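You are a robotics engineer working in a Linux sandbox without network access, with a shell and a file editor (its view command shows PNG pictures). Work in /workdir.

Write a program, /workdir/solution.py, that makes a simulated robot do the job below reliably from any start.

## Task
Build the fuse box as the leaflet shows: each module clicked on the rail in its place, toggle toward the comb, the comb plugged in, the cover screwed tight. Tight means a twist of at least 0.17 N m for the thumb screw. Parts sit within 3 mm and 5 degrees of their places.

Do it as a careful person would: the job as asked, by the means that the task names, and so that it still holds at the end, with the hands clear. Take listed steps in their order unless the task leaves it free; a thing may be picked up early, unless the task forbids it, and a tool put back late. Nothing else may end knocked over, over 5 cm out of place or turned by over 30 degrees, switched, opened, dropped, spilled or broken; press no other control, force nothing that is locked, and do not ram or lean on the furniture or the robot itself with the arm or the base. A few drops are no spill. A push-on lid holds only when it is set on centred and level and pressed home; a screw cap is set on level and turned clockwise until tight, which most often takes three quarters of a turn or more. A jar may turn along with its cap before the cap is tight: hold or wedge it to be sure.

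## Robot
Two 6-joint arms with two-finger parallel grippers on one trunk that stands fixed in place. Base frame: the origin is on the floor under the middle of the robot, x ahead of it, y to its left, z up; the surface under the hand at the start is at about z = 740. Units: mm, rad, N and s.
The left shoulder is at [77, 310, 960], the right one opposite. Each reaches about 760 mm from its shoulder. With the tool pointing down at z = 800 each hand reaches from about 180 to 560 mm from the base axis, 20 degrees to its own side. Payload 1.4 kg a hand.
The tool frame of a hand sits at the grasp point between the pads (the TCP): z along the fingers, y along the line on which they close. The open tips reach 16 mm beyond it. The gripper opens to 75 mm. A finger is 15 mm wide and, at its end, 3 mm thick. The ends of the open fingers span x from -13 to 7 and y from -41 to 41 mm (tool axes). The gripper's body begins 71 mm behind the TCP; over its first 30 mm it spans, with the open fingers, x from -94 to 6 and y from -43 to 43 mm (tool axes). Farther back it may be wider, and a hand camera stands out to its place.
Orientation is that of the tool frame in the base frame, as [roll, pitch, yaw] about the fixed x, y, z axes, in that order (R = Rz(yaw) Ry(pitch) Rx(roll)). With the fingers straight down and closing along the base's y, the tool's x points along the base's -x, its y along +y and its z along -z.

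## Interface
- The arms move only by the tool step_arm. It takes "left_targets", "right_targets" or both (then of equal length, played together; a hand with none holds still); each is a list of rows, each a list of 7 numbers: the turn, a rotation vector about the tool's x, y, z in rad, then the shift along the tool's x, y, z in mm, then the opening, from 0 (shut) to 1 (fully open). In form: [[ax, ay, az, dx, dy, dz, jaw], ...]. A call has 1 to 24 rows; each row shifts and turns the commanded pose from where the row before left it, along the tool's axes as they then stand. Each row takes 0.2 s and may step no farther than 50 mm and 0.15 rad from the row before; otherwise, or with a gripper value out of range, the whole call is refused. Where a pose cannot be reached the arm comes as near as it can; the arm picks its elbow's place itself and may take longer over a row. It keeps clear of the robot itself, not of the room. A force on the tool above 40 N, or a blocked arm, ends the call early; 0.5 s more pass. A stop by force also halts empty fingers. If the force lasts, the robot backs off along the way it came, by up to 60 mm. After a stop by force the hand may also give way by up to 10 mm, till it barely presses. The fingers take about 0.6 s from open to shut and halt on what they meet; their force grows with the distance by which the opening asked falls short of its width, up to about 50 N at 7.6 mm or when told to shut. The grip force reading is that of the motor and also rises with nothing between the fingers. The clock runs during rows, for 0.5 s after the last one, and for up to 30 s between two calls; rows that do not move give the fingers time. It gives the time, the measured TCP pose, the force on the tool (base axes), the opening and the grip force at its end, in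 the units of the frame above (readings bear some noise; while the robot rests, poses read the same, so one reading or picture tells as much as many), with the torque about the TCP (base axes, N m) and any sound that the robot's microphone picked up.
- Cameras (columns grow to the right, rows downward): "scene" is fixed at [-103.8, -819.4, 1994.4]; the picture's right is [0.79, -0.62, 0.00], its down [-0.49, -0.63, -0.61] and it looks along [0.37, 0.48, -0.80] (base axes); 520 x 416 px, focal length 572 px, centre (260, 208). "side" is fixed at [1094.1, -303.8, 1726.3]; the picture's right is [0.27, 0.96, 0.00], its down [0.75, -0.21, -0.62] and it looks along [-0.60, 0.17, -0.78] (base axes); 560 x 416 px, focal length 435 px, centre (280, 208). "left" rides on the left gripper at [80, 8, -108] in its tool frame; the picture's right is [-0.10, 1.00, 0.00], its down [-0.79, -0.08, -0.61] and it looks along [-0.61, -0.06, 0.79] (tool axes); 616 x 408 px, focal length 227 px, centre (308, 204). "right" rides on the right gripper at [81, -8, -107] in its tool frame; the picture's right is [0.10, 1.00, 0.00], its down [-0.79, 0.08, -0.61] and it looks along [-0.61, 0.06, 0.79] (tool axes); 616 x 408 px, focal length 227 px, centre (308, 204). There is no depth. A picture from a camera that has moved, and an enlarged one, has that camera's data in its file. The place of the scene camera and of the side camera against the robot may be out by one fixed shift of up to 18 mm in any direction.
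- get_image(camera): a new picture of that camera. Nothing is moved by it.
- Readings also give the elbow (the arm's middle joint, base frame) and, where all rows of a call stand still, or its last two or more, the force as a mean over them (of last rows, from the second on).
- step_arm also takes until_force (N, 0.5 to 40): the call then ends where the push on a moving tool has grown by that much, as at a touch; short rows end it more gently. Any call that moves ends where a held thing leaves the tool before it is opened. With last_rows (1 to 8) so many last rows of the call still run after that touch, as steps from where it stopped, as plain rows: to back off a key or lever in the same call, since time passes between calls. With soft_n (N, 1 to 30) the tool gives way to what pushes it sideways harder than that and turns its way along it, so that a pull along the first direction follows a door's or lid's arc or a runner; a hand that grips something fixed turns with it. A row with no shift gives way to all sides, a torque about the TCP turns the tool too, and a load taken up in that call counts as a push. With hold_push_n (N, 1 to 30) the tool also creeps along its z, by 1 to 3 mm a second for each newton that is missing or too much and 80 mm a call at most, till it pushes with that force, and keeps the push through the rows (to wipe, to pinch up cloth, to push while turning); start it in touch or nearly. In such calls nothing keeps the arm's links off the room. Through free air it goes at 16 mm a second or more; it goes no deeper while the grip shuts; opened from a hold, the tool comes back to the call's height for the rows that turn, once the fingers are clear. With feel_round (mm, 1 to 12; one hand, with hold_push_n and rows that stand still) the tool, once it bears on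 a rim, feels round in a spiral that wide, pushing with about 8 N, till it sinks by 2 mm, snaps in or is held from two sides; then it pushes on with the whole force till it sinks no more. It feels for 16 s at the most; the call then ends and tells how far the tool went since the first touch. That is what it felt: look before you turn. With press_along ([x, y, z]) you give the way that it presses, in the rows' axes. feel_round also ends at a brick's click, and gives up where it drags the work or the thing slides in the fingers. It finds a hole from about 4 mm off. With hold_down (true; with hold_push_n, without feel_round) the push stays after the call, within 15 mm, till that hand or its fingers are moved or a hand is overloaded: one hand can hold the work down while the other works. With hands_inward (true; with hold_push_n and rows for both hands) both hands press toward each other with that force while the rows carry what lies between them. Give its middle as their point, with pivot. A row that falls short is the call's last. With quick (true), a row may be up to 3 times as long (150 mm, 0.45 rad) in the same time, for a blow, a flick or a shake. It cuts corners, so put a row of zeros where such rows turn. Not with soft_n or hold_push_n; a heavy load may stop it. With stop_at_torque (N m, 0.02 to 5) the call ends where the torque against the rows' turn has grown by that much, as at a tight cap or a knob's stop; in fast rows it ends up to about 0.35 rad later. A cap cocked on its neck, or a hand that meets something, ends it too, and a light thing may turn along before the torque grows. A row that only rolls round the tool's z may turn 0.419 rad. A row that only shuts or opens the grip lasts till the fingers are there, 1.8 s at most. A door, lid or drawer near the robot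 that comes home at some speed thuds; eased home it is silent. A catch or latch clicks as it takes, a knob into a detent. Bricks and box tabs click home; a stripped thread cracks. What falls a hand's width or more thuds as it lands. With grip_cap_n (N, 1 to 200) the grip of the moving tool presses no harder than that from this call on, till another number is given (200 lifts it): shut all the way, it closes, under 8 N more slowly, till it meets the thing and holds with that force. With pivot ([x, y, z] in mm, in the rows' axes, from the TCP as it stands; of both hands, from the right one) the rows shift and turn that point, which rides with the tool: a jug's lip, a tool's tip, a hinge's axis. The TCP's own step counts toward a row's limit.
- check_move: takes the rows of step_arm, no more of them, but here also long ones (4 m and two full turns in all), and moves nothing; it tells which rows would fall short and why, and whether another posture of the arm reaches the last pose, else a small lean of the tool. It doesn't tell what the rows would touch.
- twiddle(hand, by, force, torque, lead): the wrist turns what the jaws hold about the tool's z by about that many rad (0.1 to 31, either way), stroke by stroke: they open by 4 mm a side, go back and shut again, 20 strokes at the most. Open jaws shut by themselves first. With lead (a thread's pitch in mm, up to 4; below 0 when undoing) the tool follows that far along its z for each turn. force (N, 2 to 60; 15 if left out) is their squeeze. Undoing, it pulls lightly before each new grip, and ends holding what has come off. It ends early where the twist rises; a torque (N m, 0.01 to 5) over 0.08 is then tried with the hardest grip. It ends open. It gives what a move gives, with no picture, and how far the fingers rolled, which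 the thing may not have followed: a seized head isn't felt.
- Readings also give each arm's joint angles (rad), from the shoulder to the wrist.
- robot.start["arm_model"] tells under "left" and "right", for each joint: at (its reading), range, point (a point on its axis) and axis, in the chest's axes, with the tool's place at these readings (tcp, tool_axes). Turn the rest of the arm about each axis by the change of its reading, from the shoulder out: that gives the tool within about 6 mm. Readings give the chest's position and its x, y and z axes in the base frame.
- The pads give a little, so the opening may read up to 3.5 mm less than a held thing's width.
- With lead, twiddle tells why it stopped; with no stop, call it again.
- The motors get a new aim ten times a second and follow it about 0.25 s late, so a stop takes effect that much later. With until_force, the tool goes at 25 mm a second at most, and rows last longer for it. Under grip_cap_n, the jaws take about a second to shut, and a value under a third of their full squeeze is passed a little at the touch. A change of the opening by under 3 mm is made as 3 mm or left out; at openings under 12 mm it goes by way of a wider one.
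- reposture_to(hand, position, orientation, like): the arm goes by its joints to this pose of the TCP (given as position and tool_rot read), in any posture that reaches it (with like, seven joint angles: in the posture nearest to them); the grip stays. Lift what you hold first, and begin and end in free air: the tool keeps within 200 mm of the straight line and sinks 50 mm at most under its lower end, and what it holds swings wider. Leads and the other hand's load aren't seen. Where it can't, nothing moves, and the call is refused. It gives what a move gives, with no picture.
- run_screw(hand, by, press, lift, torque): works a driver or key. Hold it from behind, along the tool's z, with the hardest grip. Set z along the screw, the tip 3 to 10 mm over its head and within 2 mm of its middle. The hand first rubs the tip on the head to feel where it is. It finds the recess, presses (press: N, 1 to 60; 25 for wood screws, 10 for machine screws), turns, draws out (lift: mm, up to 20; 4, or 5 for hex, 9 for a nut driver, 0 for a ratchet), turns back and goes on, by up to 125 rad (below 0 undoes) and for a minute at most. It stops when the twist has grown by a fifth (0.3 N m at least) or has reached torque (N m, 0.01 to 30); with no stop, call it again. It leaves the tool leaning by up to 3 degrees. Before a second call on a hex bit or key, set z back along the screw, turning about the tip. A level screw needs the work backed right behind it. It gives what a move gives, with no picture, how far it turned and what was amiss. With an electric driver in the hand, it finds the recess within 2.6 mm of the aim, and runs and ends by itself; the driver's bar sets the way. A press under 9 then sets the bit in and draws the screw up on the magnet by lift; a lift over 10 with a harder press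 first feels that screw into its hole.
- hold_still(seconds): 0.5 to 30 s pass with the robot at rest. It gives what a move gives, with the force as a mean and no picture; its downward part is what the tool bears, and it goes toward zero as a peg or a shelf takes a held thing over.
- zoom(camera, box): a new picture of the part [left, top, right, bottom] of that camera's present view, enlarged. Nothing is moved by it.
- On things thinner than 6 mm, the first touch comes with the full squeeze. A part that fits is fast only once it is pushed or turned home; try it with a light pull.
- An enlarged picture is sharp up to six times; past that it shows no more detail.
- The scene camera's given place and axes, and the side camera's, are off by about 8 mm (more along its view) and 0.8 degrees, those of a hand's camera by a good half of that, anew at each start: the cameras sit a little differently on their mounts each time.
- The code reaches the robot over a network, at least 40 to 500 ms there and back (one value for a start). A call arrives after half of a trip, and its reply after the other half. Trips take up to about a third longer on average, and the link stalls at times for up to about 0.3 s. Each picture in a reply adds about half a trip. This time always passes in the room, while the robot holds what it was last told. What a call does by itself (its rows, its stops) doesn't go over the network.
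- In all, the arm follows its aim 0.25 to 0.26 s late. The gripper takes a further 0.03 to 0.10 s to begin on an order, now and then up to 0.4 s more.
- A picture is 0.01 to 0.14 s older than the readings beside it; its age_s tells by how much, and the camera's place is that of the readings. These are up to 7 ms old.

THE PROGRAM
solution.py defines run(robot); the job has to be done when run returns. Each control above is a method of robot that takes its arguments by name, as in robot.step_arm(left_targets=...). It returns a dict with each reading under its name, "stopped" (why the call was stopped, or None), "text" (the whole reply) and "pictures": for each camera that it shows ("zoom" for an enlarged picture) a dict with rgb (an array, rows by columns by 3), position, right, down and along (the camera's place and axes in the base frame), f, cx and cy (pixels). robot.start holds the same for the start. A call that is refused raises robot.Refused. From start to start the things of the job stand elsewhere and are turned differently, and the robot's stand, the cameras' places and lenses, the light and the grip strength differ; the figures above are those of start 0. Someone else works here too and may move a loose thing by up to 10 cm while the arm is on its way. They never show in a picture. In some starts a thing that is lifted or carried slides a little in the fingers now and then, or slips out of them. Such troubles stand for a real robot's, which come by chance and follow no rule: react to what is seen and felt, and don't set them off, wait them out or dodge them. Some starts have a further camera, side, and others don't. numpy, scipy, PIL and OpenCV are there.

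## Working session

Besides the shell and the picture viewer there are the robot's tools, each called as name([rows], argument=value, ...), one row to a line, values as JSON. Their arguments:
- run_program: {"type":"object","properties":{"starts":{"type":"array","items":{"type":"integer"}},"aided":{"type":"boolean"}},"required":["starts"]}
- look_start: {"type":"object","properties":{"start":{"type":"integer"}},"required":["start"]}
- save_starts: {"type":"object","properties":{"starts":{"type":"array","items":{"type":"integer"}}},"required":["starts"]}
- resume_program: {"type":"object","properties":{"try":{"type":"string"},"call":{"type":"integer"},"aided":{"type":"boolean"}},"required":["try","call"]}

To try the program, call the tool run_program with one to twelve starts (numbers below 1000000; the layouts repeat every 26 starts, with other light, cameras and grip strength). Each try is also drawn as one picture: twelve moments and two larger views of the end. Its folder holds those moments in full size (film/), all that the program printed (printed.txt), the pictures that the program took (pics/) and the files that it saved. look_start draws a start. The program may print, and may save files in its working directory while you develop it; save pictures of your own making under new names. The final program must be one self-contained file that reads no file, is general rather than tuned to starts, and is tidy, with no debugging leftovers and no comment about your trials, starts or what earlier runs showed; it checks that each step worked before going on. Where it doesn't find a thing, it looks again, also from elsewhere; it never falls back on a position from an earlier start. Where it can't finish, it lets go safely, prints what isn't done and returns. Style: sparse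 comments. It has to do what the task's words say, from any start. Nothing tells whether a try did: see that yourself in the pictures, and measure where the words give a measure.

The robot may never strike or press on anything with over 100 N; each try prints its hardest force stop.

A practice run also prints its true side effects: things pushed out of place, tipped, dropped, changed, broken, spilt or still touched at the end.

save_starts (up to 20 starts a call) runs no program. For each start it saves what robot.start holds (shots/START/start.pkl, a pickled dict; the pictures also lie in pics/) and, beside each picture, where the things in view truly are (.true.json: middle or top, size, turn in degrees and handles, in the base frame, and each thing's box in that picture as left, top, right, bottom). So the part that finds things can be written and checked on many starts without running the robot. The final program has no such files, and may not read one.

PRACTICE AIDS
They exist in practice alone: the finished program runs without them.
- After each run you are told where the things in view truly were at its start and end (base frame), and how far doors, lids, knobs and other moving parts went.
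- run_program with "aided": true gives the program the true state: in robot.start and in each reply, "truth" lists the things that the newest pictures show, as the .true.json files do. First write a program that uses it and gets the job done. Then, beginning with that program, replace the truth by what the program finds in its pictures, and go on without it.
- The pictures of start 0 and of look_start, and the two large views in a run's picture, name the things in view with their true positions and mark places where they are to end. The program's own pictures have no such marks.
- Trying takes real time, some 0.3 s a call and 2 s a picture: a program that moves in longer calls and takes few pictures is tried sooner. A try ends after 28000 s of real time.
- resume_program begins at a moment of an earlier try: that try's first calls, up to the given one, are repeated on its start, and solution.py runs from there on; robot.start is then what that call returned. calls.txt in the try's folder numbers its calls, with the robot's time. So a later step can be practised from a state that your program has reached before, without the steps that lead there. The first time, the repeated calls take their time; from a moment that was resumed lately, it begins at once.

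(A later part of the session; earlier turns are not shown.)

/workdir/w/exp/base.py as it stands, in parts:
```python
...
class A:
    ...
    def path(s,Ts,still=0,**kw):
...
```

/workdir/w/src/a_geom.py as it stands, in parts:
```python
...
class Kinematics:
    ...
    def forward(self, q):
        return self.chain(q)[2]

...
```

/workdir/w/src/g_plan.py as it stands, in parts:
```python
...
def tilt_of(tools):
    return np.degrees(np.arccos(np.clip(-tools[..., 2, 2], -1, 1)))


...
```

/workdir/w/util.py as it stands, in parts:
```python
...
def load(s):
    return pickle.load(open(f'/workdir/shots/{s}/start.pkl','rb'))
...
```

```bash
cd /workdir/runs; ls | tail -8; grep -n "STATE\|TROUBLE" 030_start13/log.txt | head -40; grep -n -A70 "chain earth" 030_start13/log.txt | sed -n 1,130p | cut -c1-170
```

```text
029_start2
029_start6
029_start9
030_start0
030_start13
030_start2
030_start6
030_start9
41:[85] == STATE survey t 134.8 cpu 29.9 wall 160.45
61:[133] == STATE station t 257.6 cpu 34.03 wall 262.01
91:[184] == STATE blue bar t 347.2 cpu 37.86 wall 357.41
121:[229] TROUBLE Trying again: the green bar does not sit in its place.
122:[229] == STATE trouble t 426.1 cpu 42.25 wall 440.03
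152:[287] == STATE green bar t 521.3 cpu 47.52 wall 530.58
281:[487] TROUBLE Trying again: the earth leakage module would not go into its place.
282:[487] == STATE trouble t 828.5 cpu 61.61 wall 918.43
385:[648] TROUBLE Trying again: the earth leakage module could not be lined up with its place.
386:[648] == STATE trouble t 1067.1 cpu 73.78 wall 1271.73
504:[833] TROUBLE Trying again: the earth leakage module would not go into its place.
505:[833] == STATE trouble t 1340.8 cpu 86.69 wall 1638.53
530:[890] TROUBLE Trying again: the earth leakage module could not be lined up with its place.
531:[890] == STATE trouble t 1439.0 cpu 90.5 wall 1753.02
652:[1080] TROUBLE Trying again: the earth leakage module would not go into its place.
664:[1080] == STATE crash t 1717.5 cpu 100.69 wall 2099.61
153:[287] chain earth leakage module ['left 44.8 stand', 'left 44.8 fit']
154-[292] reversal earth leakage module -0.82
155-[292] track earth leakage module 0.74 [ 1.7 -0.6  1.1] z 741.2
156-[294] reversal earth leakage module -0.74
157-[294] track earth leakage module 0.72 [-0.4 -1.   0.7] z 741.9
158-[300] at grasp [ 0.3 -0.2 -0.4 -0.1 -0.1  0.1]
159-[301] closed earth leakage module 44.8 of 44.8
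160-[304] held earth leakage module 0.66 0.72 [ 0.6  0.1  0.5 -0.1  0.5 -0. ]
161-[304] reversal earth leakage module -0.75
162:[304] chain earth leakage module ['left 44.8 stand', 'left 44.8 fit']
163-[308] held earth leakage module 0.75 0.78 [0. 0. 0. 0. 0. 0.]
164-[308] reversal earth leakage module -1.17
165-[314] set down earth leakage module 3.8 [-0.9 -1.  -3.8 -0.4  0.4  0.1]
166-[320] reversal earth leakage module -1.05
167-[320] track earth leakage module 0.75 [-0.3  0.5 -1.2] z 742.2
168:[320] chain earth leakage module ['left 44.8 fit']
169-[323] reversal earth leakage module -1.21
170-[323] track earth leakage module 0.66 [0.6 1.5 1. ] z 740.9
171-[325] reversal earth leakage module -1.39
172-[325] track earth leakage module 0.64 [ 0.3 -0.6  0.1] z 741.0
173-[329] at grasp [ 0.4 -0.3 -0.1 -0.2 -0.1  0. ]
174-[330] closed earth leakage module 44.8 of 44.8
175-[333] held earth leakage module 0.58 0.62 [0. 0. 0. 0. 0. 0.]
176-[333] reversal earth leakage module -1.41
177:[333] chain earth leakage module ['left 44.8 fit']
178-[337] held earth leakage module 0.57 0.61 [0. 0. 0. 0. 0. 0.]
179-[337] reversal earth leakage module -0.74
180-[338] box left 0.61 off [1.3 0.5 0.3] [ 0.4  0.1 -2. ] surprise 0.6
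181-[339] held earth leakage module 0.56 0.59 [0. 0. 0. 0. 0. 0.]
182-[344] box left 0.56 off [-0.2 -0.8  0.6] [-1.1  4.6 -3.1] surprise 0.5
183-[345] held earth leakage module 0.58 0.62 [0. 0. 0. 0. 0. 0.]
184-[345] aligned 25 [ 1.5  1.  -0.4  0.5  0.3  0.1]
185-[347] box left 0.58 off [0.3 0.1 0.4] [-1.4  2.7  0.5] surprise 0.4
186-[348] held earth leakage module 0.57 0.61 [0. 0. 0. 0. 0. 0.]
187-[348] aligned 25 [-0.  -0.7 -0.4  0.5  0.3 -0.1]
188-[354] box left 0.58 off [-0.1  0.1  0. ] [-1.3  4.4 -0.3] surprise 0.4
189-[355] held earth leakage module 0.58 0.62 [0. 0. 0. 0. 0. 0.]
190-[355] aligned 6.5 [-0.6 -0.5 -1.2  0.5  0.2 -0.1]
191-[356]   dip [0. 0. 0.] [-0.1 -1.   7.1  0.3  0.1 -0.1] [-5.6  5.2  1.4]
192-[357]   feed 4.58 [-0.3 -1.7  6.5 -0.3  0.1  0. ] [ 5.8 -7.8 -1.2]
193-[358]   feed 2.08 [-0.4 -1.7  6.3 -0.3  0.   0. ] [ 2.2 -2.3  4.3]
194-[359]   feed -0.42 [-0.4 -1.7  5.8 -0.3  0.   0. ] [ 1.2 -2.2  5.4]
195-[360]   press 3 [-0.6 -1.4  5.3 -0.3  0.   0. ] [-0.4 -0.8  8.4]
196-[361]   press 6 [-0.7 -1.3  4.7 -0.3  0.   0. ] [ 0.5 -1.6 11.3]
197-[363] box left 0.51 off [-0.3 -0.2 -0.5] [ 1.4  2.6 -2.2] surprise 0.4
198-[364] held earth leakage module 0.57 0.61 [0. 0. 0. 0. 0. 0.]
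199-[364]   stuck [-0.1 -1.2  5.1 -0.4  0.1  0.1]
200-[370] box left 0.53 off [-0.1  0.   0.3] [ 2.   1.1 -1.5] surprise 0.3
201-[371] held earth leakage module 0.56 0.59 [0. 0. 0. 0. 0. 0.]
202-[371] aligned 6.5 [-1.2 -0.  -4.3 -0.1  0.4  0.1]
203-[376] box left 0.55 off [0.  0.1 0.4] [-0.   1.5 -1.9] surprise 0.3
204-[377] held earth leakage module 0.57 0.6 [0. 0. 0. 0. 0. 0.]
205-[377] aligned 6.5 [-1.2 -0.1 -3.4  0.1  0.1  0.1]
206-[382] box left 0.55 off [0.2 0.3 0.3] [0.9 1.7 0.5] surprise 0.3
207-[383] held earth leakage module 0.6 0.63 [0. 0. 0. 0. 0. 0.]
208-[383] aligned 6.5 [ 1.   0.1  1.  -0.3 -0.3  0.1]
209-[388] box left 0.54 off [0.  0.1 0.7] [-2.   3.1  0.1] surprise 0.5
210-[389] held earth leakage module 0.58 0.61 [0. 0. 0. 0. 0. 0.]
211-[389] aligned 6.5 [ 0.2  0.  -0.6  0.1 -0.3 -0.1]
212-[390]   dip [0. 0. 0.] [ 0.3  0.   6.8  0.1 -0.3 -0.1] [-5.7  4.5  1.1]
213-[391]   feed 4.25 [ 0.3 -0.6  6.2 -0.2 -0.1  0.1] [-6.3  4.2  0.6]
214-[392]   feed 1.75 [ 0.3 -0.6  6.  -0.2 -0.1  0.1] [-0.8 -0.4  3.7]
215-[393]   feed -0.75 [ 0.2 -0.5  5.3 -0.2 -0.1  0.1] [ 0.4 -2.2  5.3]
216-[394]   press 3 [ 0.1 -0.4  4.8 -0.2 -0.1  0.1] [-0.5  0.2  7.6]
217-[395]   press 6 [-0.2 -0.1  4.2 -0.2 -0.1  0.1] [ 0.7 -1.2 11.3]
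218-[397] box left 0.52 off [ 0.   0.1 -0.6] [ 2.9  2.4 -2. ] surprise 0.5
219-[398] held earth leakage module 0.56 0.6 [0. 0. 0. 0. 0. 0.]
220-[398]   stuck [-0.1 -0.1  5.3 -0.3 -0.   0.2]
221-[404] box left 0.58 off [0.5 0.3 0.3] [-1.   3.8  0.1] surprise 0.5
222-[405] held earth leakage module 0.59 0.62 [0. 0. 0. 0. 0. 0.]
223-[405] aligned 6.5 [ 0.4 -0.8  0.1  0.4 -0.5  0.2]
224-[406]   dip [0.  0.8 0. ] [ 0.5 -0.1  6.5  0.6 -0.3  0.2] [-3.8  4.5  3.1]
225-[407]   feed 3.99 [ 0.1 -1.1  6.1  0.  -0.  -0. ] [ 5.8 -7.7 -3.3]
226-[408]   feed 1.49 [ 0.1 -1.1  5.8  0.  -0.  -0. ] [ 1.3 -4.1  5.5]
227-[409]   feed -1.01 [ 0.2 -1.3  5.6 -0.  -0.1 -0. ] [ 1.  -3.3  7. ]
228-[410]   press 3 [-0.  -0.9  4.9  0.  -0.  -0. ] [ 0.7 -3.   9. ]
229-[411]   press 6 [-0.2 -0.4  3.8  0.  -0.   0. ] [ 1.7 -3.5 12.3]
230-[413] box left 0.53 off [ 0.3 -0.  -0.7] [ 1.1 -0.2 -2.6] surprise 0.5
231-[414] held earth leakage module 0.57 0.6 [0. 0. 0. 0. 0. 0.]
232-[414]   stuck [ 0.2 -0.5  4.7 -0.1  0.1  0.2]
233-[420] box left 0.54 off [-0.3  0.7  0.2] [ 3.6  0.6 -0.9] surprise 0.4
234-[421] held earth leakage module 0.57 0.61 [0. 0. 0. 0. 0. 0.]
235-[421] aligned 6.5 [-0.2  0.7 -4.7  0.2  0.5  0.2]
236-[426] box left 0.53 off [-0.8  0.9  0.4] [ 3.   2.  -1.1] surprise 0.6
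237-[427] held earth leakage module 0.57 0.61 [0. 0. 0. 0. 0. 0.]
238-[427] aligned 6.5 [-0.2  0.7 -4.7  0.1  0.5  0.2]
239-[432] box left 0.53 off [-1.1  0.9  0.2] [ 5.3  1.  -0.7] surprise 0.7
240-[433] held earth leakage module 0.56 0.6 [0. 0. 0. 0. 0. 0.]
241-[433] aligned 6.5 [-0.2  0.7 -4.6  0.   0.5  0.2]
242-[438] box left 0.52 off [-1.   0.8  0.1] [ 4.8  0.8 -0.3] surprise 0.6
243-[439] held earth leakage module 0.55 0.58 [0. 0. 0. 0. 0. 0.]
244-[439] aligned 6.5 [-0.2  0.7 -4.4 -0.   0.5  0.2]
245-[440]   dip [-0.  -0.8 -0. ] [ 0.5 -1.   4.9 -0.5  0.1  0.3] [-2.9  3.7 -0.3]
246-[441]   feed 2.42 [ 1.4 -1.2  4.7 -0.4 -0.2  0.3] [1.1 0.8 1.4]
247-[442]   feed -0.08 [ 1.5 -1.2  4.7 -0.3 -0.3  0.2] [0.4 0.7 2.7]
--
284:[498] chain earth leakage module ['left 44.8 fit']
285-[504] held earth leakage module 0.57 0.6 [0. 0. 0. 0. 0. 0.]
286-[504] reversal earth leakage module -0.79
287-[505] box left 0.59 off [1.2 0.5 0.3] [ 1.  -4.9  2.8] surprise 0.5
288-[506] held earth leakage module 0.57 0.6 [0. 0. 0. 0. 0. 0.]
289-[511] box left 0.55 off [0.1 0.4 0.2] [-1.2 -0.3  2. ] surprise 0.3
290-[512] held earth leakage module 0.57 0.6 [0. 0. 0. 0. 0. 0.]
291-[512] aligned 25 [ 0.3 -0.5  0.5  0.2  0.   0.1]
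292-[515] box left 0.57 off [ 0.6 -0.2  0.1] [-3.2 -1.6  1.4] surprise 0.3
293-[516] held earth leakage module 0.57 0.6 [0. 0. 0. 0. 0. 0.]
294-[516] aligned 6.5 [-0.9  0.9 -0.4  0.4  0.2  0.1]
295-[518] box left 0.57 off [ 0.2 -0.  -0.1] [-2.5 -0.8  1.3] surprise 0.3
296-[519] held earth leakage module 0.58 0.62 [0. 0. 0. 0. 0. 0.]
297-[519] aligned 6.5 [ 0.   0.   1.5  0.2 -0.  -0.1]
298-[520]   dip [0. 0. 0.] [ 0.1  0.5  7.9  0.3 -0.  -0.2] [-5.5  4.6  0.7]
299-[521]   feed 5.38 [ 0.2  0.4  7.7  0.3 -0.1 -0.2] [ 3.1 -3.4  0.7]
300-[522]   feed 2.88 [ 0.3  0.2  7.6  0.2 -0.1 -0.2] [0.4 1.  3.7]
301-[523]   feed 0.38 [ 0.4  0.1  7.2  0.2 -0.1 -0.2] [ 0.8 -0.4  5.2]
302-[524]   press 3 [-0.1  0.2  5.5  0.1 -0.1 -0.2] [ 2.9 -3.2  9. ]
303-[525]   press 6 [-0.3  0.5  4.9  0.2 -0.  -0.2] [ 1.4 -1.1 11.1]
304-[527] box left 0.56 off [-0.2  0.1 -0.9] [-0.9  1.4  2.6] surprise 0.5
305-[528] held earth leakage module 0.56 0.6 [0. 0. 0. 0. 0. 0.]
306-[528]   stuck [ 0.3  0.2  5.5  0.1 -0.1 -0.2]
307-[534] box left 0.57 off [0.5 0.4 0.2] [-0.6 -1.7  1.2] surprise 0.3
308-[535] held earth leakage module 0.57 0.6 [0. 0. 0. 0. 0. 0.]
309-[535] aligned 6.5 [-0.8 -0.1 -1.7  0.7  0.5  0.2]
310-[540] box left 0.57 off [ 0.3 -0.4  0.2] [-0.8 -1.5 -3.8] surprise 0.4
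311-[541] held earth leakage module 0.56 0.6 [0. 0. 0. 0. 0. 0.]
312-[541] aligned 6.5 [-0.8  1.1 -1.3  0.7  0.6  0.5]
313-[545] box left 0.57 off [0.2 0.6 0. ] [ 0.8 -0.8 -0.4] surprise 0.3
314-[546] held earth leakage module 0.58 0.62 [0. 0. 0. 0. 0. 0.]
315-[546] aligned 6.5 [-0.4 -0.5  0.5  0.6  0.4 -0.7]
316-[547]   dip [0. 0. 0.] [ 0.1 -0.7  7.4  0.6  0.3 -0.7] [-4.7  5.5  1.7]
317-[548]   feed 4.87 [ 0.2 -1.8  7.1 -0.6  0.  -0.4] [ 6.4 -7.8 -2.6]
```

```bash
cd /workdir/runs; tail -32 030_start2/log.txt | cut -c1-260; tail -12 030_start2/calls.txt | cut -c1-300
```

```text
[151] held thumb screw 0.64 0.67 [0. 0. 0. 0. 0. 0.]
[152] box right 0.51 off [1.2 3.8 1.1] [6.9 0.4 1.2] surprise 0.9
[153] held thumb screw 0.64 0.67 [0. 0. 0. 0. 0. 0.]
[158] box right 0.59 off [0.9 1.2 1.9] [ 5.1 -4.4 -0. ] surprise 0.7
[159] held thumb screw 0.55 0.58 [0. 0. 0. 0. 0. 0.]
[159] aligned 11.0 [-0.1  0.7 -1.1 -0.5  0.5  0. ]
[160]   dip [0. 0. 0.] [-0.4  0.5 10.9 -0.4  0.5 -0. ] [ -9.7 -12.   -0.7]
[161]   feed 8.4 [-0.8  0.1 10.1  0.2  0.   0. ] [10.4 12.6  0.7]
[162]   feed 5.9 [-0.6  0.3  6.   0.2 -0.   0. ] [-0.3 -1.1  4.5]
[163]   feed 3.4 [-0.7  0.2  5.9  0.2 -0.  -0. ] [-4.  -6.4  0.4]
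[164]   feed 0.9 [-0.5  0.4  5.7  0.3 -0.1 -0. ] [2.4 1.5 7. ]
[165]   feed -1.6 [-0.5  0.5  5.6  0.3 -0.1 -0. ] [3.6 3.6 8.9]
[166] box right 0.58 off [1.1 0.1 0.2] [ 2.8 -1.8 -1.6] surprise 0.4
[167] held thumb screw 0.57 0.61 [0. 0. 0. 0. 0. 0.]
[167] screw at [-1.   1.3  6.8  0.4 -0.1  0. ]
[169] twiddle ['fingers rolled: 0.0', 'strokes: 0', 'stopped: the wrist has no room to roll']
[171] box right 0.58 off [ 0.3 -0.4  0.3] [ 1.2 -1.1 -1. ] surprise 0.3
[172] inspect thumb screw 0.6 [-0.6  0.6  5.5  0.1  0.1  0. ]
[172] the thumb screw does not sit in its place
[174] twiddle ['fingers rolled: 0.0', 'strokes: 0', 'stopped: the wrist has no room to roll']
[176] box right 0.58 off [ 0.1 -0.4  0.2] [ 0.7 -0.7 -0.9] surprise 0.2
[177] inspect thumb screw 0.57 [-0.6  0.6  5.5  0.1  0.   0. ]
[177] the thumb screw does not sit in its place
[179] twiddle ['fingers rolled: 0.0', 'strokes: 0', 'stopped: the wrist has no room to roll']
[181] box right 0.58 off [ 0.1 -0.2  0.5] [ 1.  -2.3 -0.4] surprise 0.3
[182] inspect thumb screw 0.59 [-0.4  0.5  5.4  0.3  0.1 -0.1]
[182] the thumb screw does not sit in its place
[184] twiddle ['fingers rolled: 0.0', 'strokes: 0', 'stopped: the wrist has no room to roll']
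[186] box right 0.6 off [-0.1 -0.4  0.1] [ 0.4 -1.6 -0.3] surprise 0.2
[187] inspect thumb screw 0.57 [-0.3  0.4  5.4  0.2  0.1  0.1]
[187] the thumb screw does not sit in its place
[187] == STATE screw t 319.8 cpu 30.29 wall 334.09
176 307.1 s get_image
177 307.8 s zoom
178 309.9 s step_arm
179 312.2 s twiddle
180 313.3 s reposture_to
181 313.7 s get_image
182 314.3 s zoom
183 316.3 s step_arm
184 318.7 s twiddle
185 319.8 s reposture_to
186 320.1 s get_image
187 320.7 s zoom
```

```bash
cd /workdir/runs; grep -n -A200 "chain earth" 029_start0/log.txt | grep -v "box left\|box right\|held \|reversal" | sed -n 1,120p | cut -c1-150
```

```text
grep: 029_start0/log.txt: No such file or directory
```

```bash
cd /workdir/runs; ls 030_start13/v | sed -n 95,125p | tr '\n' ' '; cd /workdir/w; cat show.py; python show.py 030_start13 364 398 414 528
```

```text
0363_box.pkl 0364_held.pkl 0364_sight.pkl 0370_box.pkl 0371_held.pkl 0371_sight.pkl 0376_box.pkl 0377_held.pkl 0377_sight.pkl 0382_box.pkl 0383_held.pkl 0383_sight.pkl 0388_box.pkl 0389_held.pkl 0389_sight.pkl 0397_box.pkl 0398_held.pkl 0398_sight.pkl 0404_box.pkl 0405_held.pkl 0405_sight.pkl 0413_box.pkl 0414_held.pkl 0414_sight.pkl 0420_box.pkl 0421_held.pkl 0421_sight.pkl 0426_box.pkl 0427_held.pkl 0427_sight.pkl 0432_box.pkl import sys;sys.path[:0]=['/workdir/w/exp']
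from harness import *
from util import tile
def loadv(f):
    v,items,name=undump(f);v.rgb=cv2.imdecode(v.rgb,1);return v,items,name
if __name__=='__main__':
    run=glob.glob(f'/workdir/runs/{sys.argv[1]}*')[0];ims=[]
    for n in sys.argv[2:]:
        L=[loadv(f) for f in sorted(glob.glob(f'{run}/v/{int(n):04d}_*'))]
        im=draw(L[0][0],[(s,L[0][0].eye.T@inv(v.eye.T)@T,o) for v,it,_ in L for s,T,o in it],f'{n} '+','.join(x[2] for x in L))
        ims.append(im if len(sys.argv)<4 else cv2.resize(im,(770,510) if len(sys.argv)<7 else (560,371),interpolation=cv2.INTER_AREA))
    cv2.imwrite('/workdir/w/o.png',tile(ims,min(len(ims),2 if len(ims)<5 else 3))[...,::-1])
```

View /workdir/w/o.png

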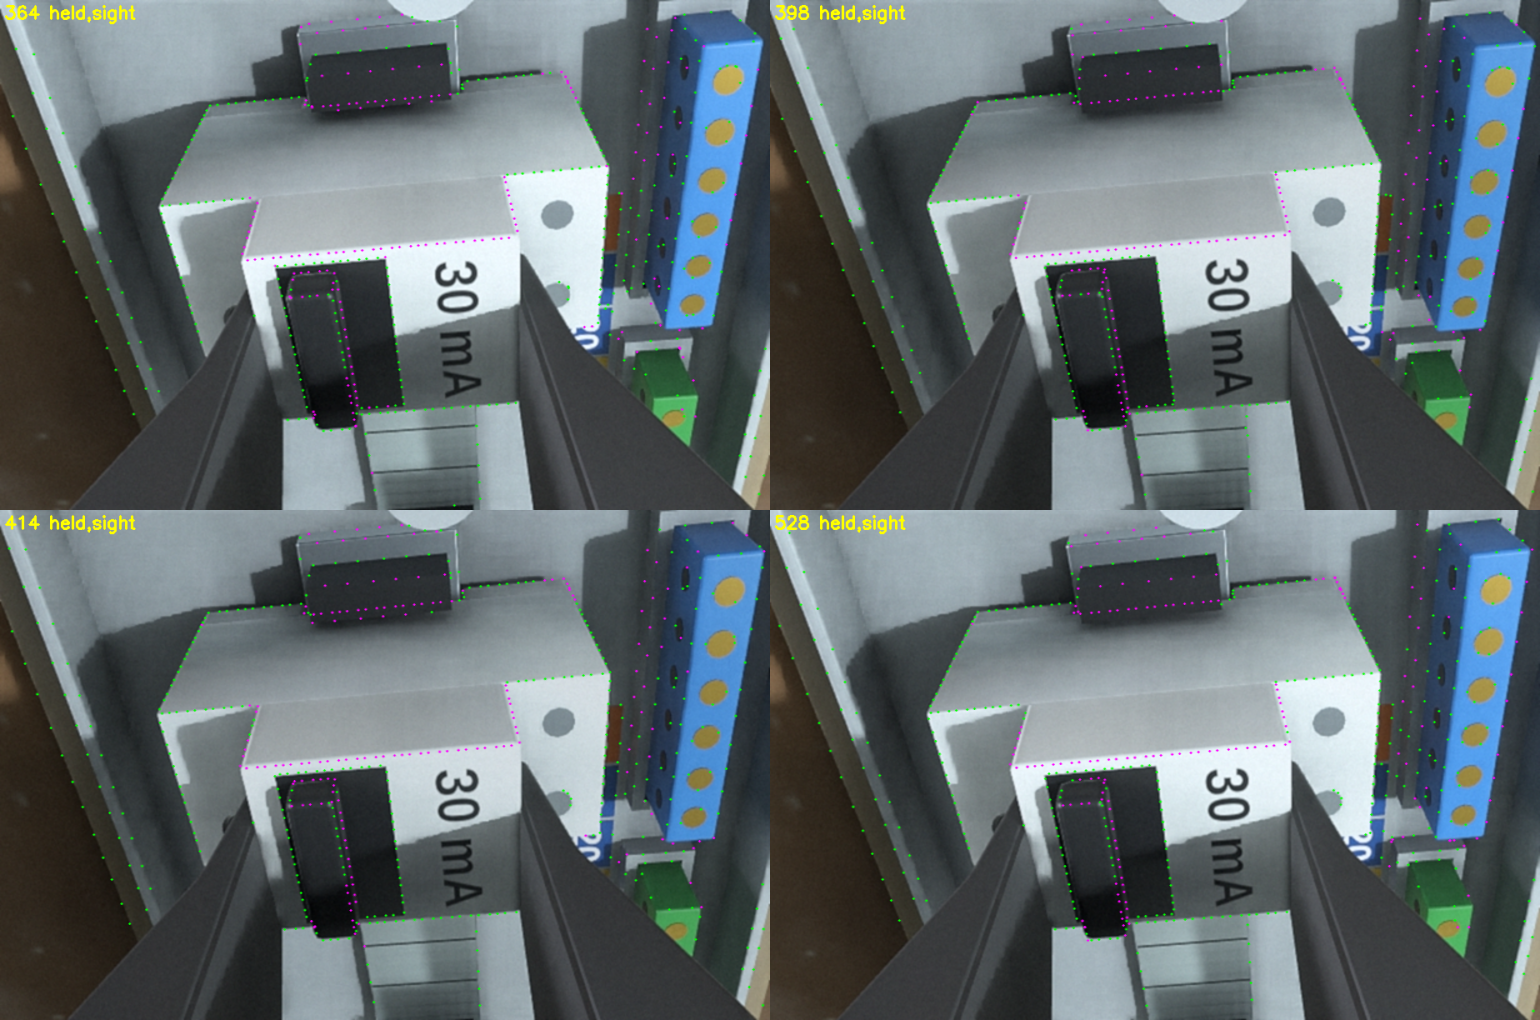

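```bash
cd /workdir/runs; ls 029_start0; grep -n -A200 "chain earth" 029_start0/printed.txt | grep -v "box left\|box right\|held \|reversal" | sed -n 1,100p | cut -c1-150
```

```text
calls.txt
film
film.png
pics
printed.txt
solution.py
state163.pkl
state210.pkl
state255.pkl
state339.pkl
state392.pkl
state459.pkl
state525.pkl
state588.pkl
state672.pkl
state692.pkl
state85.pkl
v
121:[255] chain earth leakage module ['left 50.0 air', 'right 44.8 fit']
123-[258] track earth leakage module 0.69 [-0.4 -3.4 -2.5] z 738.5
124-[260] track earth leakage module 0.64 [ 0.   0.2 -0.3] z 738.2
125-[267] at grasp [-0.7 -0.1 -2.5 -0.4  0.   0.1]
126-[268] closed earth leakage module 50.2 of 50.0
128:[271] chain earth leakage module ['left 50.0 air', 'right 44.8 fit']
130-[278] offered 0.58 [ 1.5  0.2 -1.8  1.3  0.  -0.8]
131-[280] offered 0.53 [-0.9  0.2  0.5  0.1  0.   0. ]
132-[284] closed earth leakage module 44.5 of 44.8
135:[293] chain earth leakage module ['right 44.8 fit']
142-[307] aligned 25 [-2.2 -2.  -1.7 -0.1  0.1 -0.3]
145-[311] aligned 25 [-0.7 -0.3 -1.   0.3 -0.2 -0.2]
148-[315] aligned 10.0 [-0.4 -0.9  0.5 -0.5 -0.3 -0.4]
149-[316]   feed 7.97 [ 0.6 -0.3 10.1  0.1 -0.1 -0.1] [-0.5  1.   1.6]
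150-[317]   feed 5.47 [-0.3 -0.1  5.2  0.1  0.2 -0. ] [-2.3 -0.5  2.3]
151-[318]   feed 2.97 [-0.4 -0.2  5.2  0.1  0.2 -0. ] [-0.4 -0.4  4.6]
152-[319]   feed 0.47 [-0.4 -0.2  4.9  0.1  0.2 -0. ] [ 1.6 -0.1  6.8]
153-[320]   feed -2.03 [-0.4 -0.2  4.9  0.1  0.2 -0. ] [1.8 1.  8.1]
154-[321]   wiggle [0.  0.8 0. ] [-0.4 -0.2  4.9  0.1  0.2 -0. ] [-3.1 -1.6  5.7]
155-[322]   wiggle [-0.  -0.8 -0. ] [-0.4 -0.2  4.9  0.1  0.2 -0.1] [ 1.3 -1.9  6.7]
156-[323]   wiggle [0.  1.6 0. ] [-0.4 -0.2  4.9  0.1  0.2 -0.1] [-4.5 -4.9  6.4]
157-[324]   wiggle [-0.  -1.6 -0. ] [-0.5 -0.2  4.9  0.1  0.2 -0.1] [ 1.7 -2.4  6.9]
158-[325]   press 4 [-0.7 -0.2  4.2  0.1  0.2 -0.3] [ 1.6 -1.7 11.8]
159-[326]   press 8 [-0.8 -0.6  2.2  0.1  0.1 -0.5] [ 2.  -1.7 16.9]
162-[330]   press 8 [-0.  -0.7  3.6  0.3  0.3 -0.4] [ 1.  -1.6 17.2]
163-[331] heard: snap
164-[331]   press 13 [-0.5 -0.6 -0.5  0.2  0.5 -0.6] [-1.  -3.  21.7]
166-[339] inspect earth leakage module 0.58 [ 0.6 -0.1  0.9  0.7  0.7 -0.5]
167-[339] == STATE earth leakage module t 516.8 cpu 53.12 wall 502.6
168-[339] chain orange breaker ['left 44.8 fit']
170-[345] track orange breaker 0.59 [-0.1  0.5  0.2] z 751.3
172-[347] track orange breaker 0.61 [-0.5 -1.6 -0.1] z 751.3
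173-[351] at grasp [ 0.2 -0.  -0.2 -0.1  0.1 -0. ]
174-[352] closed orange breaker 44.3 of 44.8
177-[355] chain orange breaker ['left 44.8 fit']
184-[365] aligned 82 [ 1.   0.4  0.5  0.2 -0.   0. ]
187-[372] aligned 25 [ 0.1 -0.2 -0.9  0.3  0.2  0.2]
190-[375] aligned 10.0 [ 0.  -0.2  0.9  0.1  0.   0.2]
191-[376]   feed 8.41 [ 0.2 -0.2  9.7  0.1 -0.  -0. ] [ 2.4 -3.7  1.4]
192-[377]   feed 5.91 [ 0.2 -0.2  4.9 -0.2 -0.2 -0. ] [ 1.3 -0.3  3.9]
193-[378]   feed 3.41 [ 0.  -0.   5.7 -0.  -0.1 -0. ] [-5.6  6.8 -0.5]
194-[379]   feed 0.91 [ 0.1 -0.1  1.6 -0.2 -0.2 -0. ] [ 0.9 -1.4  3.4]
195-[380]   feed -1.59 [ 0.4 -0.4  1.7 -0.2 -0.2 -0. ] [-6.2  8.4 -0.9]
196-[381]   feed -4.09 [ 0.1 -0.1  1.2 -0.2 -0.2 -0. ] [-0.4  0.2  5.4]
197-[382]   press 8 [-0.5 -0.1 -0.3 -0.1 -0.  -0. ] [ 2.2 -2.5 14.7]
198-[383]   press 13 [-1.   0.  -1.4 -0.1  0.1 -0. ] [-1.   0.8 19.7]
199-[384] heard: snap
200-[384]   press 18 [-1.9  1.1 -3.6  0.1  0.3 -0. ] [-1.1  0.9 25.1]
202-[392] inspect orange breaker 0.52 [-0.  -0.4  0.3 -0.3 -0.3 -0. ]
203-[392] == STATE orange breaker t 591.7 cpu 57.2 wall 582.31
204-[392] chain blue breaker ['left 44.8 fit']
206-[395] track blue breaker 0.59 [-1.7 -0.1 -0.7] z 750.9
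208-[397] track blue breaker 0.59 [-0.7 -0.6 -0. ] z 751.0
209-[401] at grasp [-0.   0.6  0.1 -0.  -0.1  0.1]
210-[402] closed blue breaker 44.3 of 44.8
213-[405] chain blue breaker ['left 44.8 fit']
220-[419] aligned 82 [ 1.8  1.4  0.4  0.1 -0.1  0.3]
223-[422] aligned 82 [ 0.4  0.   0.5  0.  -0.1  0. ]
226-[429] aligned 25 [ 1.5 -0.5  0.3  0.2 -0.1  0.3]
229-[432] aligned 25 [ 0.4  0.2  0.4  0.3  0.2 -0. ]
232-[437] aligned 10.0 [-1.   0.3 -0.4  0.5  0.3  0. ]
235-[443] aligned 10.0 [-0.8  0.2 -0.5  0.3  0.6 -0.2]
236-[444]   feed 6.97 [-0.4 -0.5  4.3 -0.2  0.2 -0.1] [ 7.4 -9.2 -2.4]
237-[445]   feed 4.47 [-0.6 -0.2  3.9 -0.1  0.2  0. ] [ 5.2 -6.8  1.1]
238-[446]   feed 1.97 [-0.3 -0.6  3.1 -0.2  0.2  0. ] [ 3.1 -4.4  0. ]
239-[447]   feed -0.53 [-0.4 -0.4  0.9 -0.2  0.2  0. ] [-3.2  2.   4.5]
240-[448]   feed -3.03 [-0.4 -0.4  0.8 -0.2  0.2  0. ] [-1.6  0.7  5. ]
241-[449]   press 8 [-0.8  0.1 -0.7 -0.1  0.3  0. ] [-0.3 -0.4 13.1]
242-[450]   press 13 [-1.5  0.  -1.8 -0.1  0.5  0. ] [-2.4  2.  19.2]
243-[451] heard: snap
244-[451]   press 18 [-1.6  0.1 -4.   0.   0.5  0. ] [-1.9  0.6 24.6]
246-[459] inspect blue breaker 0.49 [-0.2 -0.2  0.4 -0.3 -0.2 -0. ]
247-[459] == STATE blue breaker t 672.3 cpu 62.47 wall 673.66
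248-[459] chain blue breaker ['left 44.8 fit']
250-[462] track blue breaker 0.59 [ 0.2 -0.8 -1.3] z 749.7
252-[464] track blue breaker 0.61 [-0.4 -0.6  0.2] z 749.9
253-[471] at grasp [-1.1 -0.1 -0.8  0.1  0.3  0.1]
254-[472] closed blue breaker 44.3 of 44.8
257-[475] chain blue breaker ['left 44.8 fit']
264-[486] aligned 82 [ 2.   0.9  1.8 -0.3  0.   0.2]
267-[489] aligned 82 [-0.7 -0.7 -0.3 -0.   0.2 -0.2]
270-[498] aligned 25 [ 1.7 -0.7  0.6  0.3  0.3  0.3]
273-[504] aligned 25 [ 0.7 -0.1 -0.5  0.6  0.5 -0.1]
276-[508] aligned 10.0 [-0.  -0.2  0.2 -0.2  0.1  0.2]
277-[509]   feed 7.72 [ 0.4 -0.7  8.3 -0.3 -0.   0.1] [ 0.2 -0.4  1.1]
278-[510]   feed 5.22 [ 0.9 -0.7  5.2 -0.3 -0.1  0.1] [-0.7  0.   4. ]
279-[511]   feed 2.72 [ 0.5 -0.2  4.3 -0.2 -0.   0.1] [-3.   3.1  1.3]
280-[512]   feed 0.22 [ 0.4 -0.1  0.9 -0.2 -0.   0.1] [-0.5  0.1  5.1]
281-[513]   feed -2.28 [ 0.5 -0.2  0.6 -0.2 -0.   0.1] [ 0.1 -0.8  5.7]
282-[514]   feed -4.78 [ 0.5 -0.2  0.5 -0.2 -0.   0.1] [ 2.2 -3.3  7.6]
283-[515]   press 8 [-0.5  0.  -1.  -0.2  0.2  0.1] [ 2.  -3.3 15. ]
284-[516]   press 13 [-1.   0.4 -2.1 -0.1  0.3  0.1] [ 1.6 -2.2 19.7]
285-[517] heard: snap
286-[517]   press 18 [-2.9  1.6 -5.3  0.1  0.7  0.1] [ 1.  -1.3 25.1]
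288-[525] inspect blue breaker 0.61 [-0.2 -0.1  0.5 -0.3 -0.2  0. ]
289-[525] == STATE blue breaker t 752.1 cpu 67.32 wall 761.9
290-[525] chain yellow breaker ['left 44.8 fit']
292-[528] track yellow breaker 0.58 [-0.9 -1.6 -2.1] z 749.1
294-[530] track yellow breaker 0.6 [ 0.5 -0.6  0.2] z 749.4
295-[534] at grasp [ 0.3 -0.   0.7  0.  -0.4  0.5]
```

```bash
cd /workdir/w/exp; cat > m1.py <<'E'
import sys;sys.path[:0]=['/workdir/w/exp']
from harness import *
def moves(run):
    out=[]
    with open(glob.glob(f'/workdir/runs/{run}*/moves.pkl')[0],'rb') as h:
        while True:
            try: out.append(pickle.load(h))
            except EOFError: return out
if __name__=='__main__':
    np.set_printoptions(precision=3)
    M=moves('030_start2')
    for m in M[-8:]: print(m[0],m[1],m[2],m[7],m[8]-m[7])
    class F: start=pickle.load(open('/workdir/shots/0/start.pkl','rb'))
    a=Arm(F,'right');print(a.kin.low,a.kin.high,a.kin.sign);print(F.start['arm_model']['right']['range'])
    print(a.kin.forward(M[-1][7]))
E
python m1.py; sed -n 100,150p /workdir/runs/030_start2/log.txt | cut -c1-140 | grep -v "box \|held"
```

```text
162 right follow [ 0.894  0.932 -0.663 -0.325 -0.025 -1.99 ] [ 0.     0.03   0.006 -0.01  -0.02  -0.001]
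163 right follow [ 0.893  0.931 -0.663 -0.325 -0.026 -1.99 ] [ 0.001  0.031 -0.027 -0.002 -0.019 -0.001]
164 right follow [ 0.893  0.932 -0.662 -0.327 -0.025 -1.99 ] [ 0.     0.031  0.023 -0.027 -0.02  -0.001]
165 right follow [ 0.892  0.933 -0.662 -0.327 -0.025 -1.99 ] [ 0.001  0.031  0.032 -0.036 -0.02  -0.002]
168 right relax [ 0.892  0.929 -0.662 -0.325 -0.022 -1.99 ] [ 0.001 -0.004 -0.001 -0.006 -0.002 -0.002]
173 right relax [ 0.893  0.929 -0.662 -0.325 -0.023 -1.99 ] [ 0.    -0.008  0.002 -0.005  0.002 -0.002]
178 right relax [ 0.893  0.929 -0.662 -0.326 -0.022 -1.99 ] [ 0.    -0.008  0.001 -0.004  0.001 -0.002]
183 right relax [ 0.893  0.927 -0.66  -0.327 -0.022 -1.99 ] [ 0.001 -0.007  0.    -0.003  0.001 -0.002]
[-2.583 -1.536 -1.19  -3.107 -1.536 -2.059] [ 3.019  2.059  1.484 -0.035  1.536  2.059] [ 1.  1.  1.  1. -1. -1.]
[[-2.58309, 3.01942], [-1.53589, 2.05949], [0.0, 0.0], [0.03491, 3.05433], [-1.53589, 1.53589], [0.03491, 3.10669], [-2.05949, 2.05949]]
[[ -0.456   0.888   0.055 354.683]
 [  0.89    0.455   0.032 124.698]
 [  0.004   0.063  -0.998 871.77 ]
 [  0.      0.      0.      1.   ]]
```

```bash
cd /workdir/runs; grep -n -B30 -A14 "blocked" 030_start9/log.txt | cut -c1-160 | head -70; tail -30 030_start9/log.txt | cut -c1-150 | grep -v "^ "
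```

```text
86-[203] reversal blue bar -0.58
87-[203] track blue bar 0.63 [-0.8 -0.8  0.3] z 737.6
88-[209] at grasp [ 0.4 -0.4  0.3 -0.1  0.1 -0.1]
89-[210] closed blue bar 11.3 of 11.9
90-[213] held blue bar 0.26 0.74 [ 0.5 -1.6  2.7  3.5  1.7 -0.2]
91-[213] chain blue bar ['left 11.9 fit']
92-[217] held blue bar 0.55 0.58 [0. 0. 0. 0. 0. 0.]
93-[218] box left 0.61 off [ 2.  -7.7  1.7] [-4.9  8.8 -3.8] surprise 1.8
94-[219] held blue bar 0.53 0.57 [0. 0. 0. 0. 0. 0.]
95-[227] box left 0.59 off [ 0.8 -2.2  1.6] [-8.   6.1  1.4] surprise 1.1
96-[228] held blue bar 0.52 0.55 [0. 0. 0. 0. 0. 0.]
97-[228] aligned 8.2 [ 0.6 -0.9  0.5  0.  -0.   0.1]
98-[231] box left 0.58 off [ 0.3 -1.5  1. ] [-9.6  5.   1.2] surprise 0.9
99-[232] held blue bar 0.51 0.54 [0. 0. 0. 0. 0. 0.]
100-[232] aligned 8.2 [-0.  -0.1  0.6  0.2  0.1 -0.1]
101-[233]   dip [0. 0. 0.] [-0.8  0.7  6.4  0.4  0.3 -0.1] [-2.3  3.   1.7]
102-[234]   feed 3.93 [-0.6  0.4  1.9  0.1  0.  -0.1] [ 3.6 -4.6  1. ]
103-[235]   feed 1.43 [-0.  -0.1  0.3  0.2  0.1 -0.1] [-6.6  7.2  0.6]
104-[236]   feed -1.07 [-0.6  0.4 -1.3  0.2  0.1 -0.1] [ 7.  -6.4  2.1]
105-[237]   feed -3.57 [-0.7  0.6 -1.5  0.2  0.1 -0.1] [ 3.  -3.1  6.4]
106-[238]   press 5 [-1.5  0.7 -2.   0.2  0.3 -0.1] [ 4.7 -4.9 12.8]
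107-[239]   press 10 [-1.9  0.7 -2.5  0.1  0.4 -0.1] [ 3.  -3.  18.2]
108-[246] box left 0.56 off [-0.  -1.3  0.3] [-6.3  4.2  1. ] surprise 0.6
109-[247] inspect blue bar 0.49 [ 0.   0.2  0.   0.7  0.2 -0.2]
110-[247] == STATE blue bar t 374.4 cpu 42.26 wall 401.44
111-[247] chain green bar ['left 28.0 stand', 'left 28.0 air', 'right 11.9 fit']
112-[251] reversal green bar -0.59
113-[251] track green bar 0.47 [ 6.9 -5.  -4.3] z 735.9
114-[253] reversal green bar -1.1
115-[253] track green bar 0.39 [-0.8  1.1  1.3] z 737.1
116:[257] blocked [ 7.2 -1.6 -7.1] [-22.7  -2.3   7.7]
117-[258] TROUBLE Trying again: something was in the way.
118-[258] == STATE trouble t 393.8 cpu 43.91 wall 415.6
119-[268] box left 0.49 off [ 0.8 -0.8  0.5] [-8.2 -2.4  0.5] surprise 0.5
120-[268] chain green bar ['left 28.0 stand', 'left 28.0 air', 'right 11.9 fit']
121-[272] reversal green bar -0.55
122-[272] track green bar 0.47 [-6.6 -1.4 -4.8] z 735.2
123-[274] reversal green bar -0.17
124-[274] track green bar 0.13 [-7.7 13.   5.7] z 740.1
125-[282] detect green bar 0.0 1
126-[289] detect green bar 0.37 2
127-[297] detect green bar 0.38 2
128-[297] chain green bar ['left 28.0 stand', 'left 28.0 air', 'right 11.9 fit']
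129-[300] reversal green bar -0.25
130-[300] track green bar 0.27 [-18.2  13.5   7.8] z 745.4
[375] detect green bar 0.36 2
[375] chain green bar ['left 28.0 air', 'right 11.9 fit']
[378] reversal green bar -0.5
[378] track green bar 0.46 [  6.5   3.2 -17.6] z 734.3
[378] chain green bar None
[378] TROUBLE Trying again: found no way to handle the green bar.
[378] == STATE trouble t 529.4 cpu 66.26 wall 549.07
[385] box left 0.49 off [ 0.8 -0.6 -0.3] [-6.6 -3.7  1.3] surprise 0.5
[385] chain green bar None
[385] TROUBLE Trying again: found no way to handle the green bar.
[385] == STATE trouble t 542.4 cpu 68.29 wall 559.69
[391] box left 0.5 off [ 0.6 -0.9  1.2] [-7.9 -1.5  0.8] surprise 0.6
[391] chain green bar None
[391] TROUBLE Trying again: found no way to handle the green bar.
[391] == STATE trouble t 549.5 cpu 70.24 wall 566.82
[397] box left 0.49 off [ 0.3 -0.3  0. ] [-6.  -2.   1.2] surprise 0.4
[397] chain green bar None
[397] TROUBLE Trying again: found no way to handle the green bar.
[397] Traceback (most recent call last):
e_arm.Trouble: the green bar could not be fitted

[397] == STATE crash t 556.5 cpu 72.36 wall 573.67
```

```bash
cd /workdir/w; python show.py 030_start9 251 253 272 274 300 378; cat > exp/m2.py <<'E'
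from m1 import *
np.set_printoptions(precision=3)
class F: start=pickle.load(open('/workdir/shots/0/start.pkl','rb'))
A={n:Arm(F,n) for n in('left','right')}
a,b=int(sys.argv[2]),int(sys.argv[3])
for m in moves(sys.argv[1]):
    if a<=m[0]<=b:
        T=A[m[1]].kin.forward(m[7]);print(m[0],m[1][0],m[2],m[7],((m[8]-m[7])*1000).round(),T[:3,3].round(1),'tilt',round(tilt_of(T)),m[10].round(),m[11] or '')
E
cd exp; python m2.py 030_start9 248 258
```

```text
249 l follow [ 0.201  0.983 -0.416 -1.206 -0.264 -0.51 ] [  2.  25.  14. -20.  -8.  17.] [643.4 396.  809.4] tilt 39 [2. 0. 3.] 
252 l follow [ 0.145  1.199 -0.684 -1.189 -0.219 -0.478] [ -4.  28. -25.  18.   8.  11.] [684.  374.4 774.7] tilt 40 [-16.  -1.   2.] 
254 l trim [ 0.154  1.199 -0.684 -1.203 -0.219 -0.478] [ 11.  33.  -2. -15.  -0.  -1.] [686.3 381.1 776.7] tilt 41 [-5. -3.  3.] 
255 l trim [ 0.152  1.203 -0.683 -1.203 -0.204 -0.479] [ 4. 33. -3.  1.  6. -1.] [685.2 382.2 773.3] tilt 41 [0. 1. 3.] 
256 l follow [ 0.145  1.316 -0.861 -1.122 -0.22  -0.472] [ -8.  27. -17.  12.  -9.  12.] [695.8 375.8 759.4] tilt 40 [-18.  -2.   3.] 
257 l follow [ 0.143  1.371 -0.995 -1.011 -0.208 -0.473] [-10.  42.   2. -56.   5.  -1.] [695.4 376.6 760.7] tilt 38 [-23.  -2.   8.] 
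258 l follow [ 0.155  1.295 -0.843 -1.072 -0.213 -0.483] [ 10. -49.  29. -22. -13. -13.] [683.6 382.2 759.9] tilt 37 [18.  1. -4.] 
```

View /workdir/w/o.png

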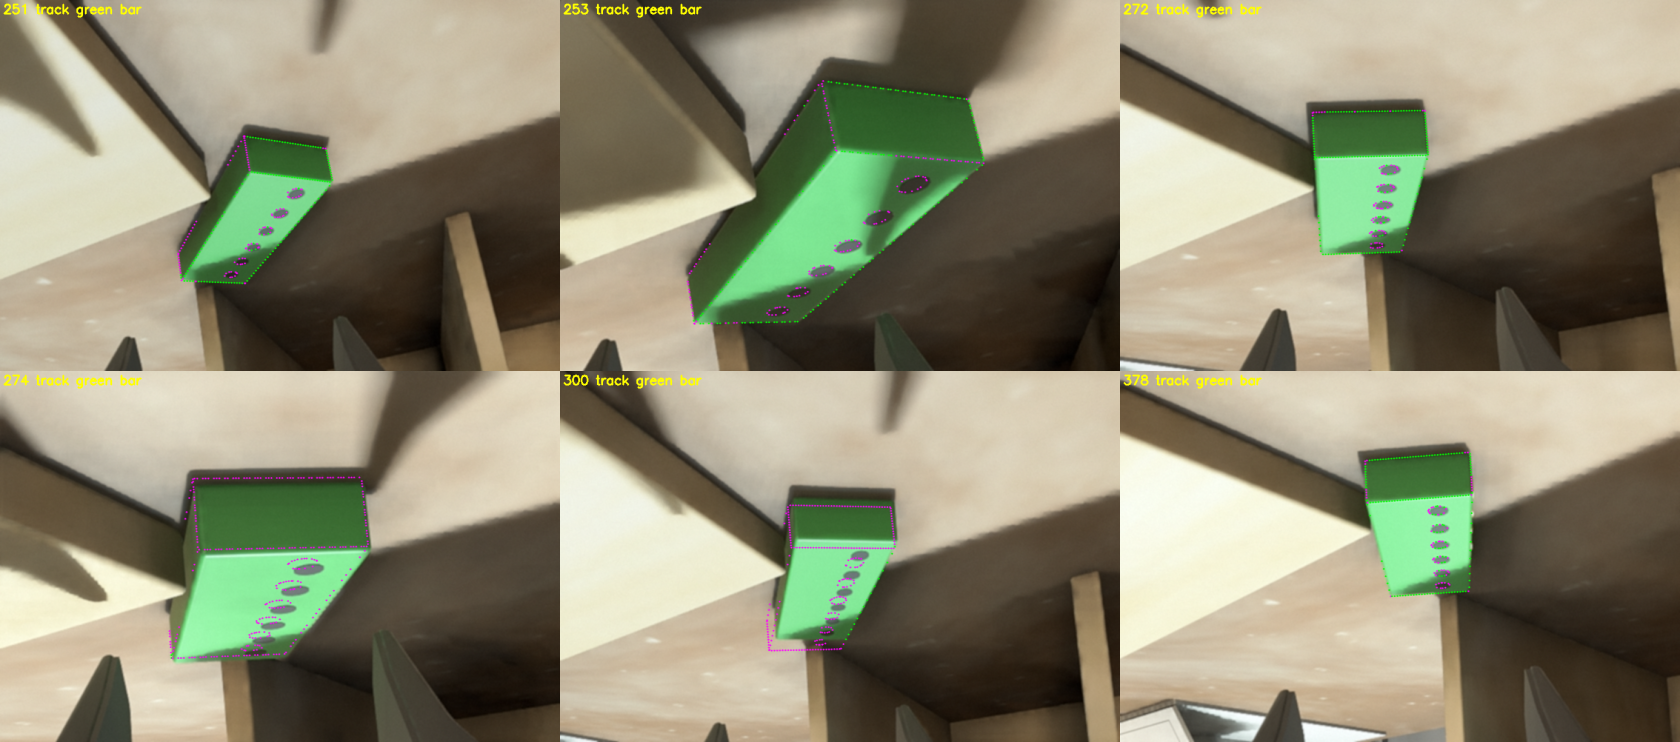

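```bash
cd /workdir/runs; grep -n "" 030_start0/log.txt | sed -n '/chain earth/,$p' | grep -v "box left\|box right\|reversal" | cut -c1-150 | head -80
```

```text
135:[295] chain earth leakage module ['left 50.0 air', 'right 44.8 fit']
137:[298] track earth leakage module 0.68 [-0.8 -3.2 -1.8] z 738.3
138:[300] track earth leakage module 0.64 [-0.3 -0.3 -0.8] z 737.5
139:[306] at grasp [-0.9 -0.1 -0.4 -0.2  0.4  0. ]
140:[307] closed earth leakage module 50.4 of 50.0
141:[310] held earth leakage module 0.28 0.54 [ 0.1 -0.7 -0.2  0.4  0.   0.9]
142:[310] chain earth leakage module ['left 50.0 air', 'right 44.8 fit']
143:[313] held earth leakage module 0.77 0.8 [0. 0. 0. 0. 0. 0.]
144:[317] offered 0.59 [ 1.3  0.8 -2.5  1.2  0.3 -0.7]
145:[319] offered 0.53 [-1.2  0.5  1.   0.2  0.   0.1]
146:[327] closed earth leakage module 44.5 of 44.8
147:[333] held earth leakage module 0.49 0.56 [-0.2  0.2  0.4 -0.  -0.4  0.3]
149:[335] chain earth leakage module ['right 44.8 fit']
150:[339] held earth leakage module 0.59 0.63 [0. 0. 0. 0. 0. 0.]
153:[341] held earth leakage module 0.59 0.63 [0. 0. 0. 0. 0. 0.]
155:[349] held earth leakage module 0.61 0.65 [0. 0. 0. 0. 0. 0.]
156:[349] aligned 25 [-0.5  0.3 -0.2 -0.   0.2 -0.2]
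158:[356] held earth leakage module 0.56 0.6 [0. 0. 0. 0. 0. 0.]
159:[356] aligned 6.5 [-0.2 -0.3  1.3 -0.2  0.   0.5]
160:[357]   dip [0. 0. 0.] [-0.3 -0.5  7.3 -0.2  0.1  0.5] [-4.3 -3.8  0.1]
161:[358]   feed 4.75 [-0.5  0.2  6.   0.   0.2 -0. ] [4.6 5.9 3.3]
162:[359]   feed 2.25 [-0.3  0.4  5.3  0.1  0.1 -0. ] [2.9 2.8 7.3]
163:[360]   feed -0.25 [-0.3  0.5  5.   0.1  0.1 -0. ] [2.7 3.  6.7]
164:[361]   press 3 [-0.5  0.2  4.4  0.1  0.1 -0. ] [ 0.8  0.2 10.1]
165:[362]   press 6 [-1.1 -0.6  1.5  0.1  0.1 -0.2] [ 1.2  0.1 13.8]
167:[365] held earth leakage module 0.58 0.62 [ 0.3 -0.2 -0.2  0.4  0.3  0.2]
168:[365]   stuck [ 0.1  0.4  4.2  0.2 -0.3 -0.6]
170:[372] held earth leakage module 0.62 0.66 [0. 0. 0. 0. 0. 0.]
171:[372] aligned 6.5 [-0.8 -0.7 -5.1 -0.9  0.2 -0.5]
173:[378] held earth leakage module 0.63 0.66 [0. 0. 0. 0. 0. 0.]
174:[378] aligned 6.5 [-0.8 -0.7 -5.1 -0.9  0.2 -0.6]
176:[384] held earth leakage module 0.63 0.66 [0. 0. 0. 0. 0. 0.]
177:[384] aligned 6.5 [-0.8 -0.7 -5.1 -0.9  0.2 -0.6]
179:[390] held earth leakage module 0.62 0.66 [0. 0. 0. 0. 0. 0.]
180:[390] aligned 6.5 [-0.8 -0.7 -5.1 -0.9  0.2 -0.6]
181:[390] TROUBLE Trying again: the earth leakage module could not be lined up with its place.
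182:[390] == STATE trouble t 560.6 cpu 52.27 wall 613.02
184:[401] chain earth leakage module ['right 44.8 fit']
185:[405] STOP right stopped in row 10 (right hand): the held thing left the tool; the commanded pose is now the measured one
186:[406] TROUBLE Trying again: the earth leakage module slipped out of the fingers.
187:[406] == STATE trouble t 604.2 cpu 53.41 wall 661.3
189:[425] detect earth leakage module 0.26 1
190:[432] detect earth leakage module 0.26 2
191:[440] detect earth leakage module 0.26 2
192:[440] chain earth leakage module None
193:[440] TROUBLE Trying again: found no way to handle the earth leakage module.
194:[440] == STATE trouble t 646.9 cpu 58.04 wall 698.79
196:[446] chain earth leakage module None
197:[446] TROUBLE Trying again: found no way to handle the earth leakage module.
198:[446] == STATE trouble t 657.4 cpu 58.79 wall 705.28
200:[452] chain earth leakage module None
201:[452] TROUBLE Trying again: found no way to handle the earth leakage module.
202:[452] Traceback (most recent call last):
203:  File "/workdir/w/exp/harness.py", line 114, in guarded
204:    try: f()
205:         ~^^
206:  File "solution.py", line 10, in f
207:    J.build()
208:    ~~~~~~~^^
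209:  File "/workdir/w/src/i_build.py", line 252, in build
210:    raise Trouble(f"the {thing.name} could not be fitted")
211:e_arm.Trouble: the earth leakage module could not be fitted
212:
213:[452] == STATE crash t 663.5 cpu 59.56 wall 709.79
```

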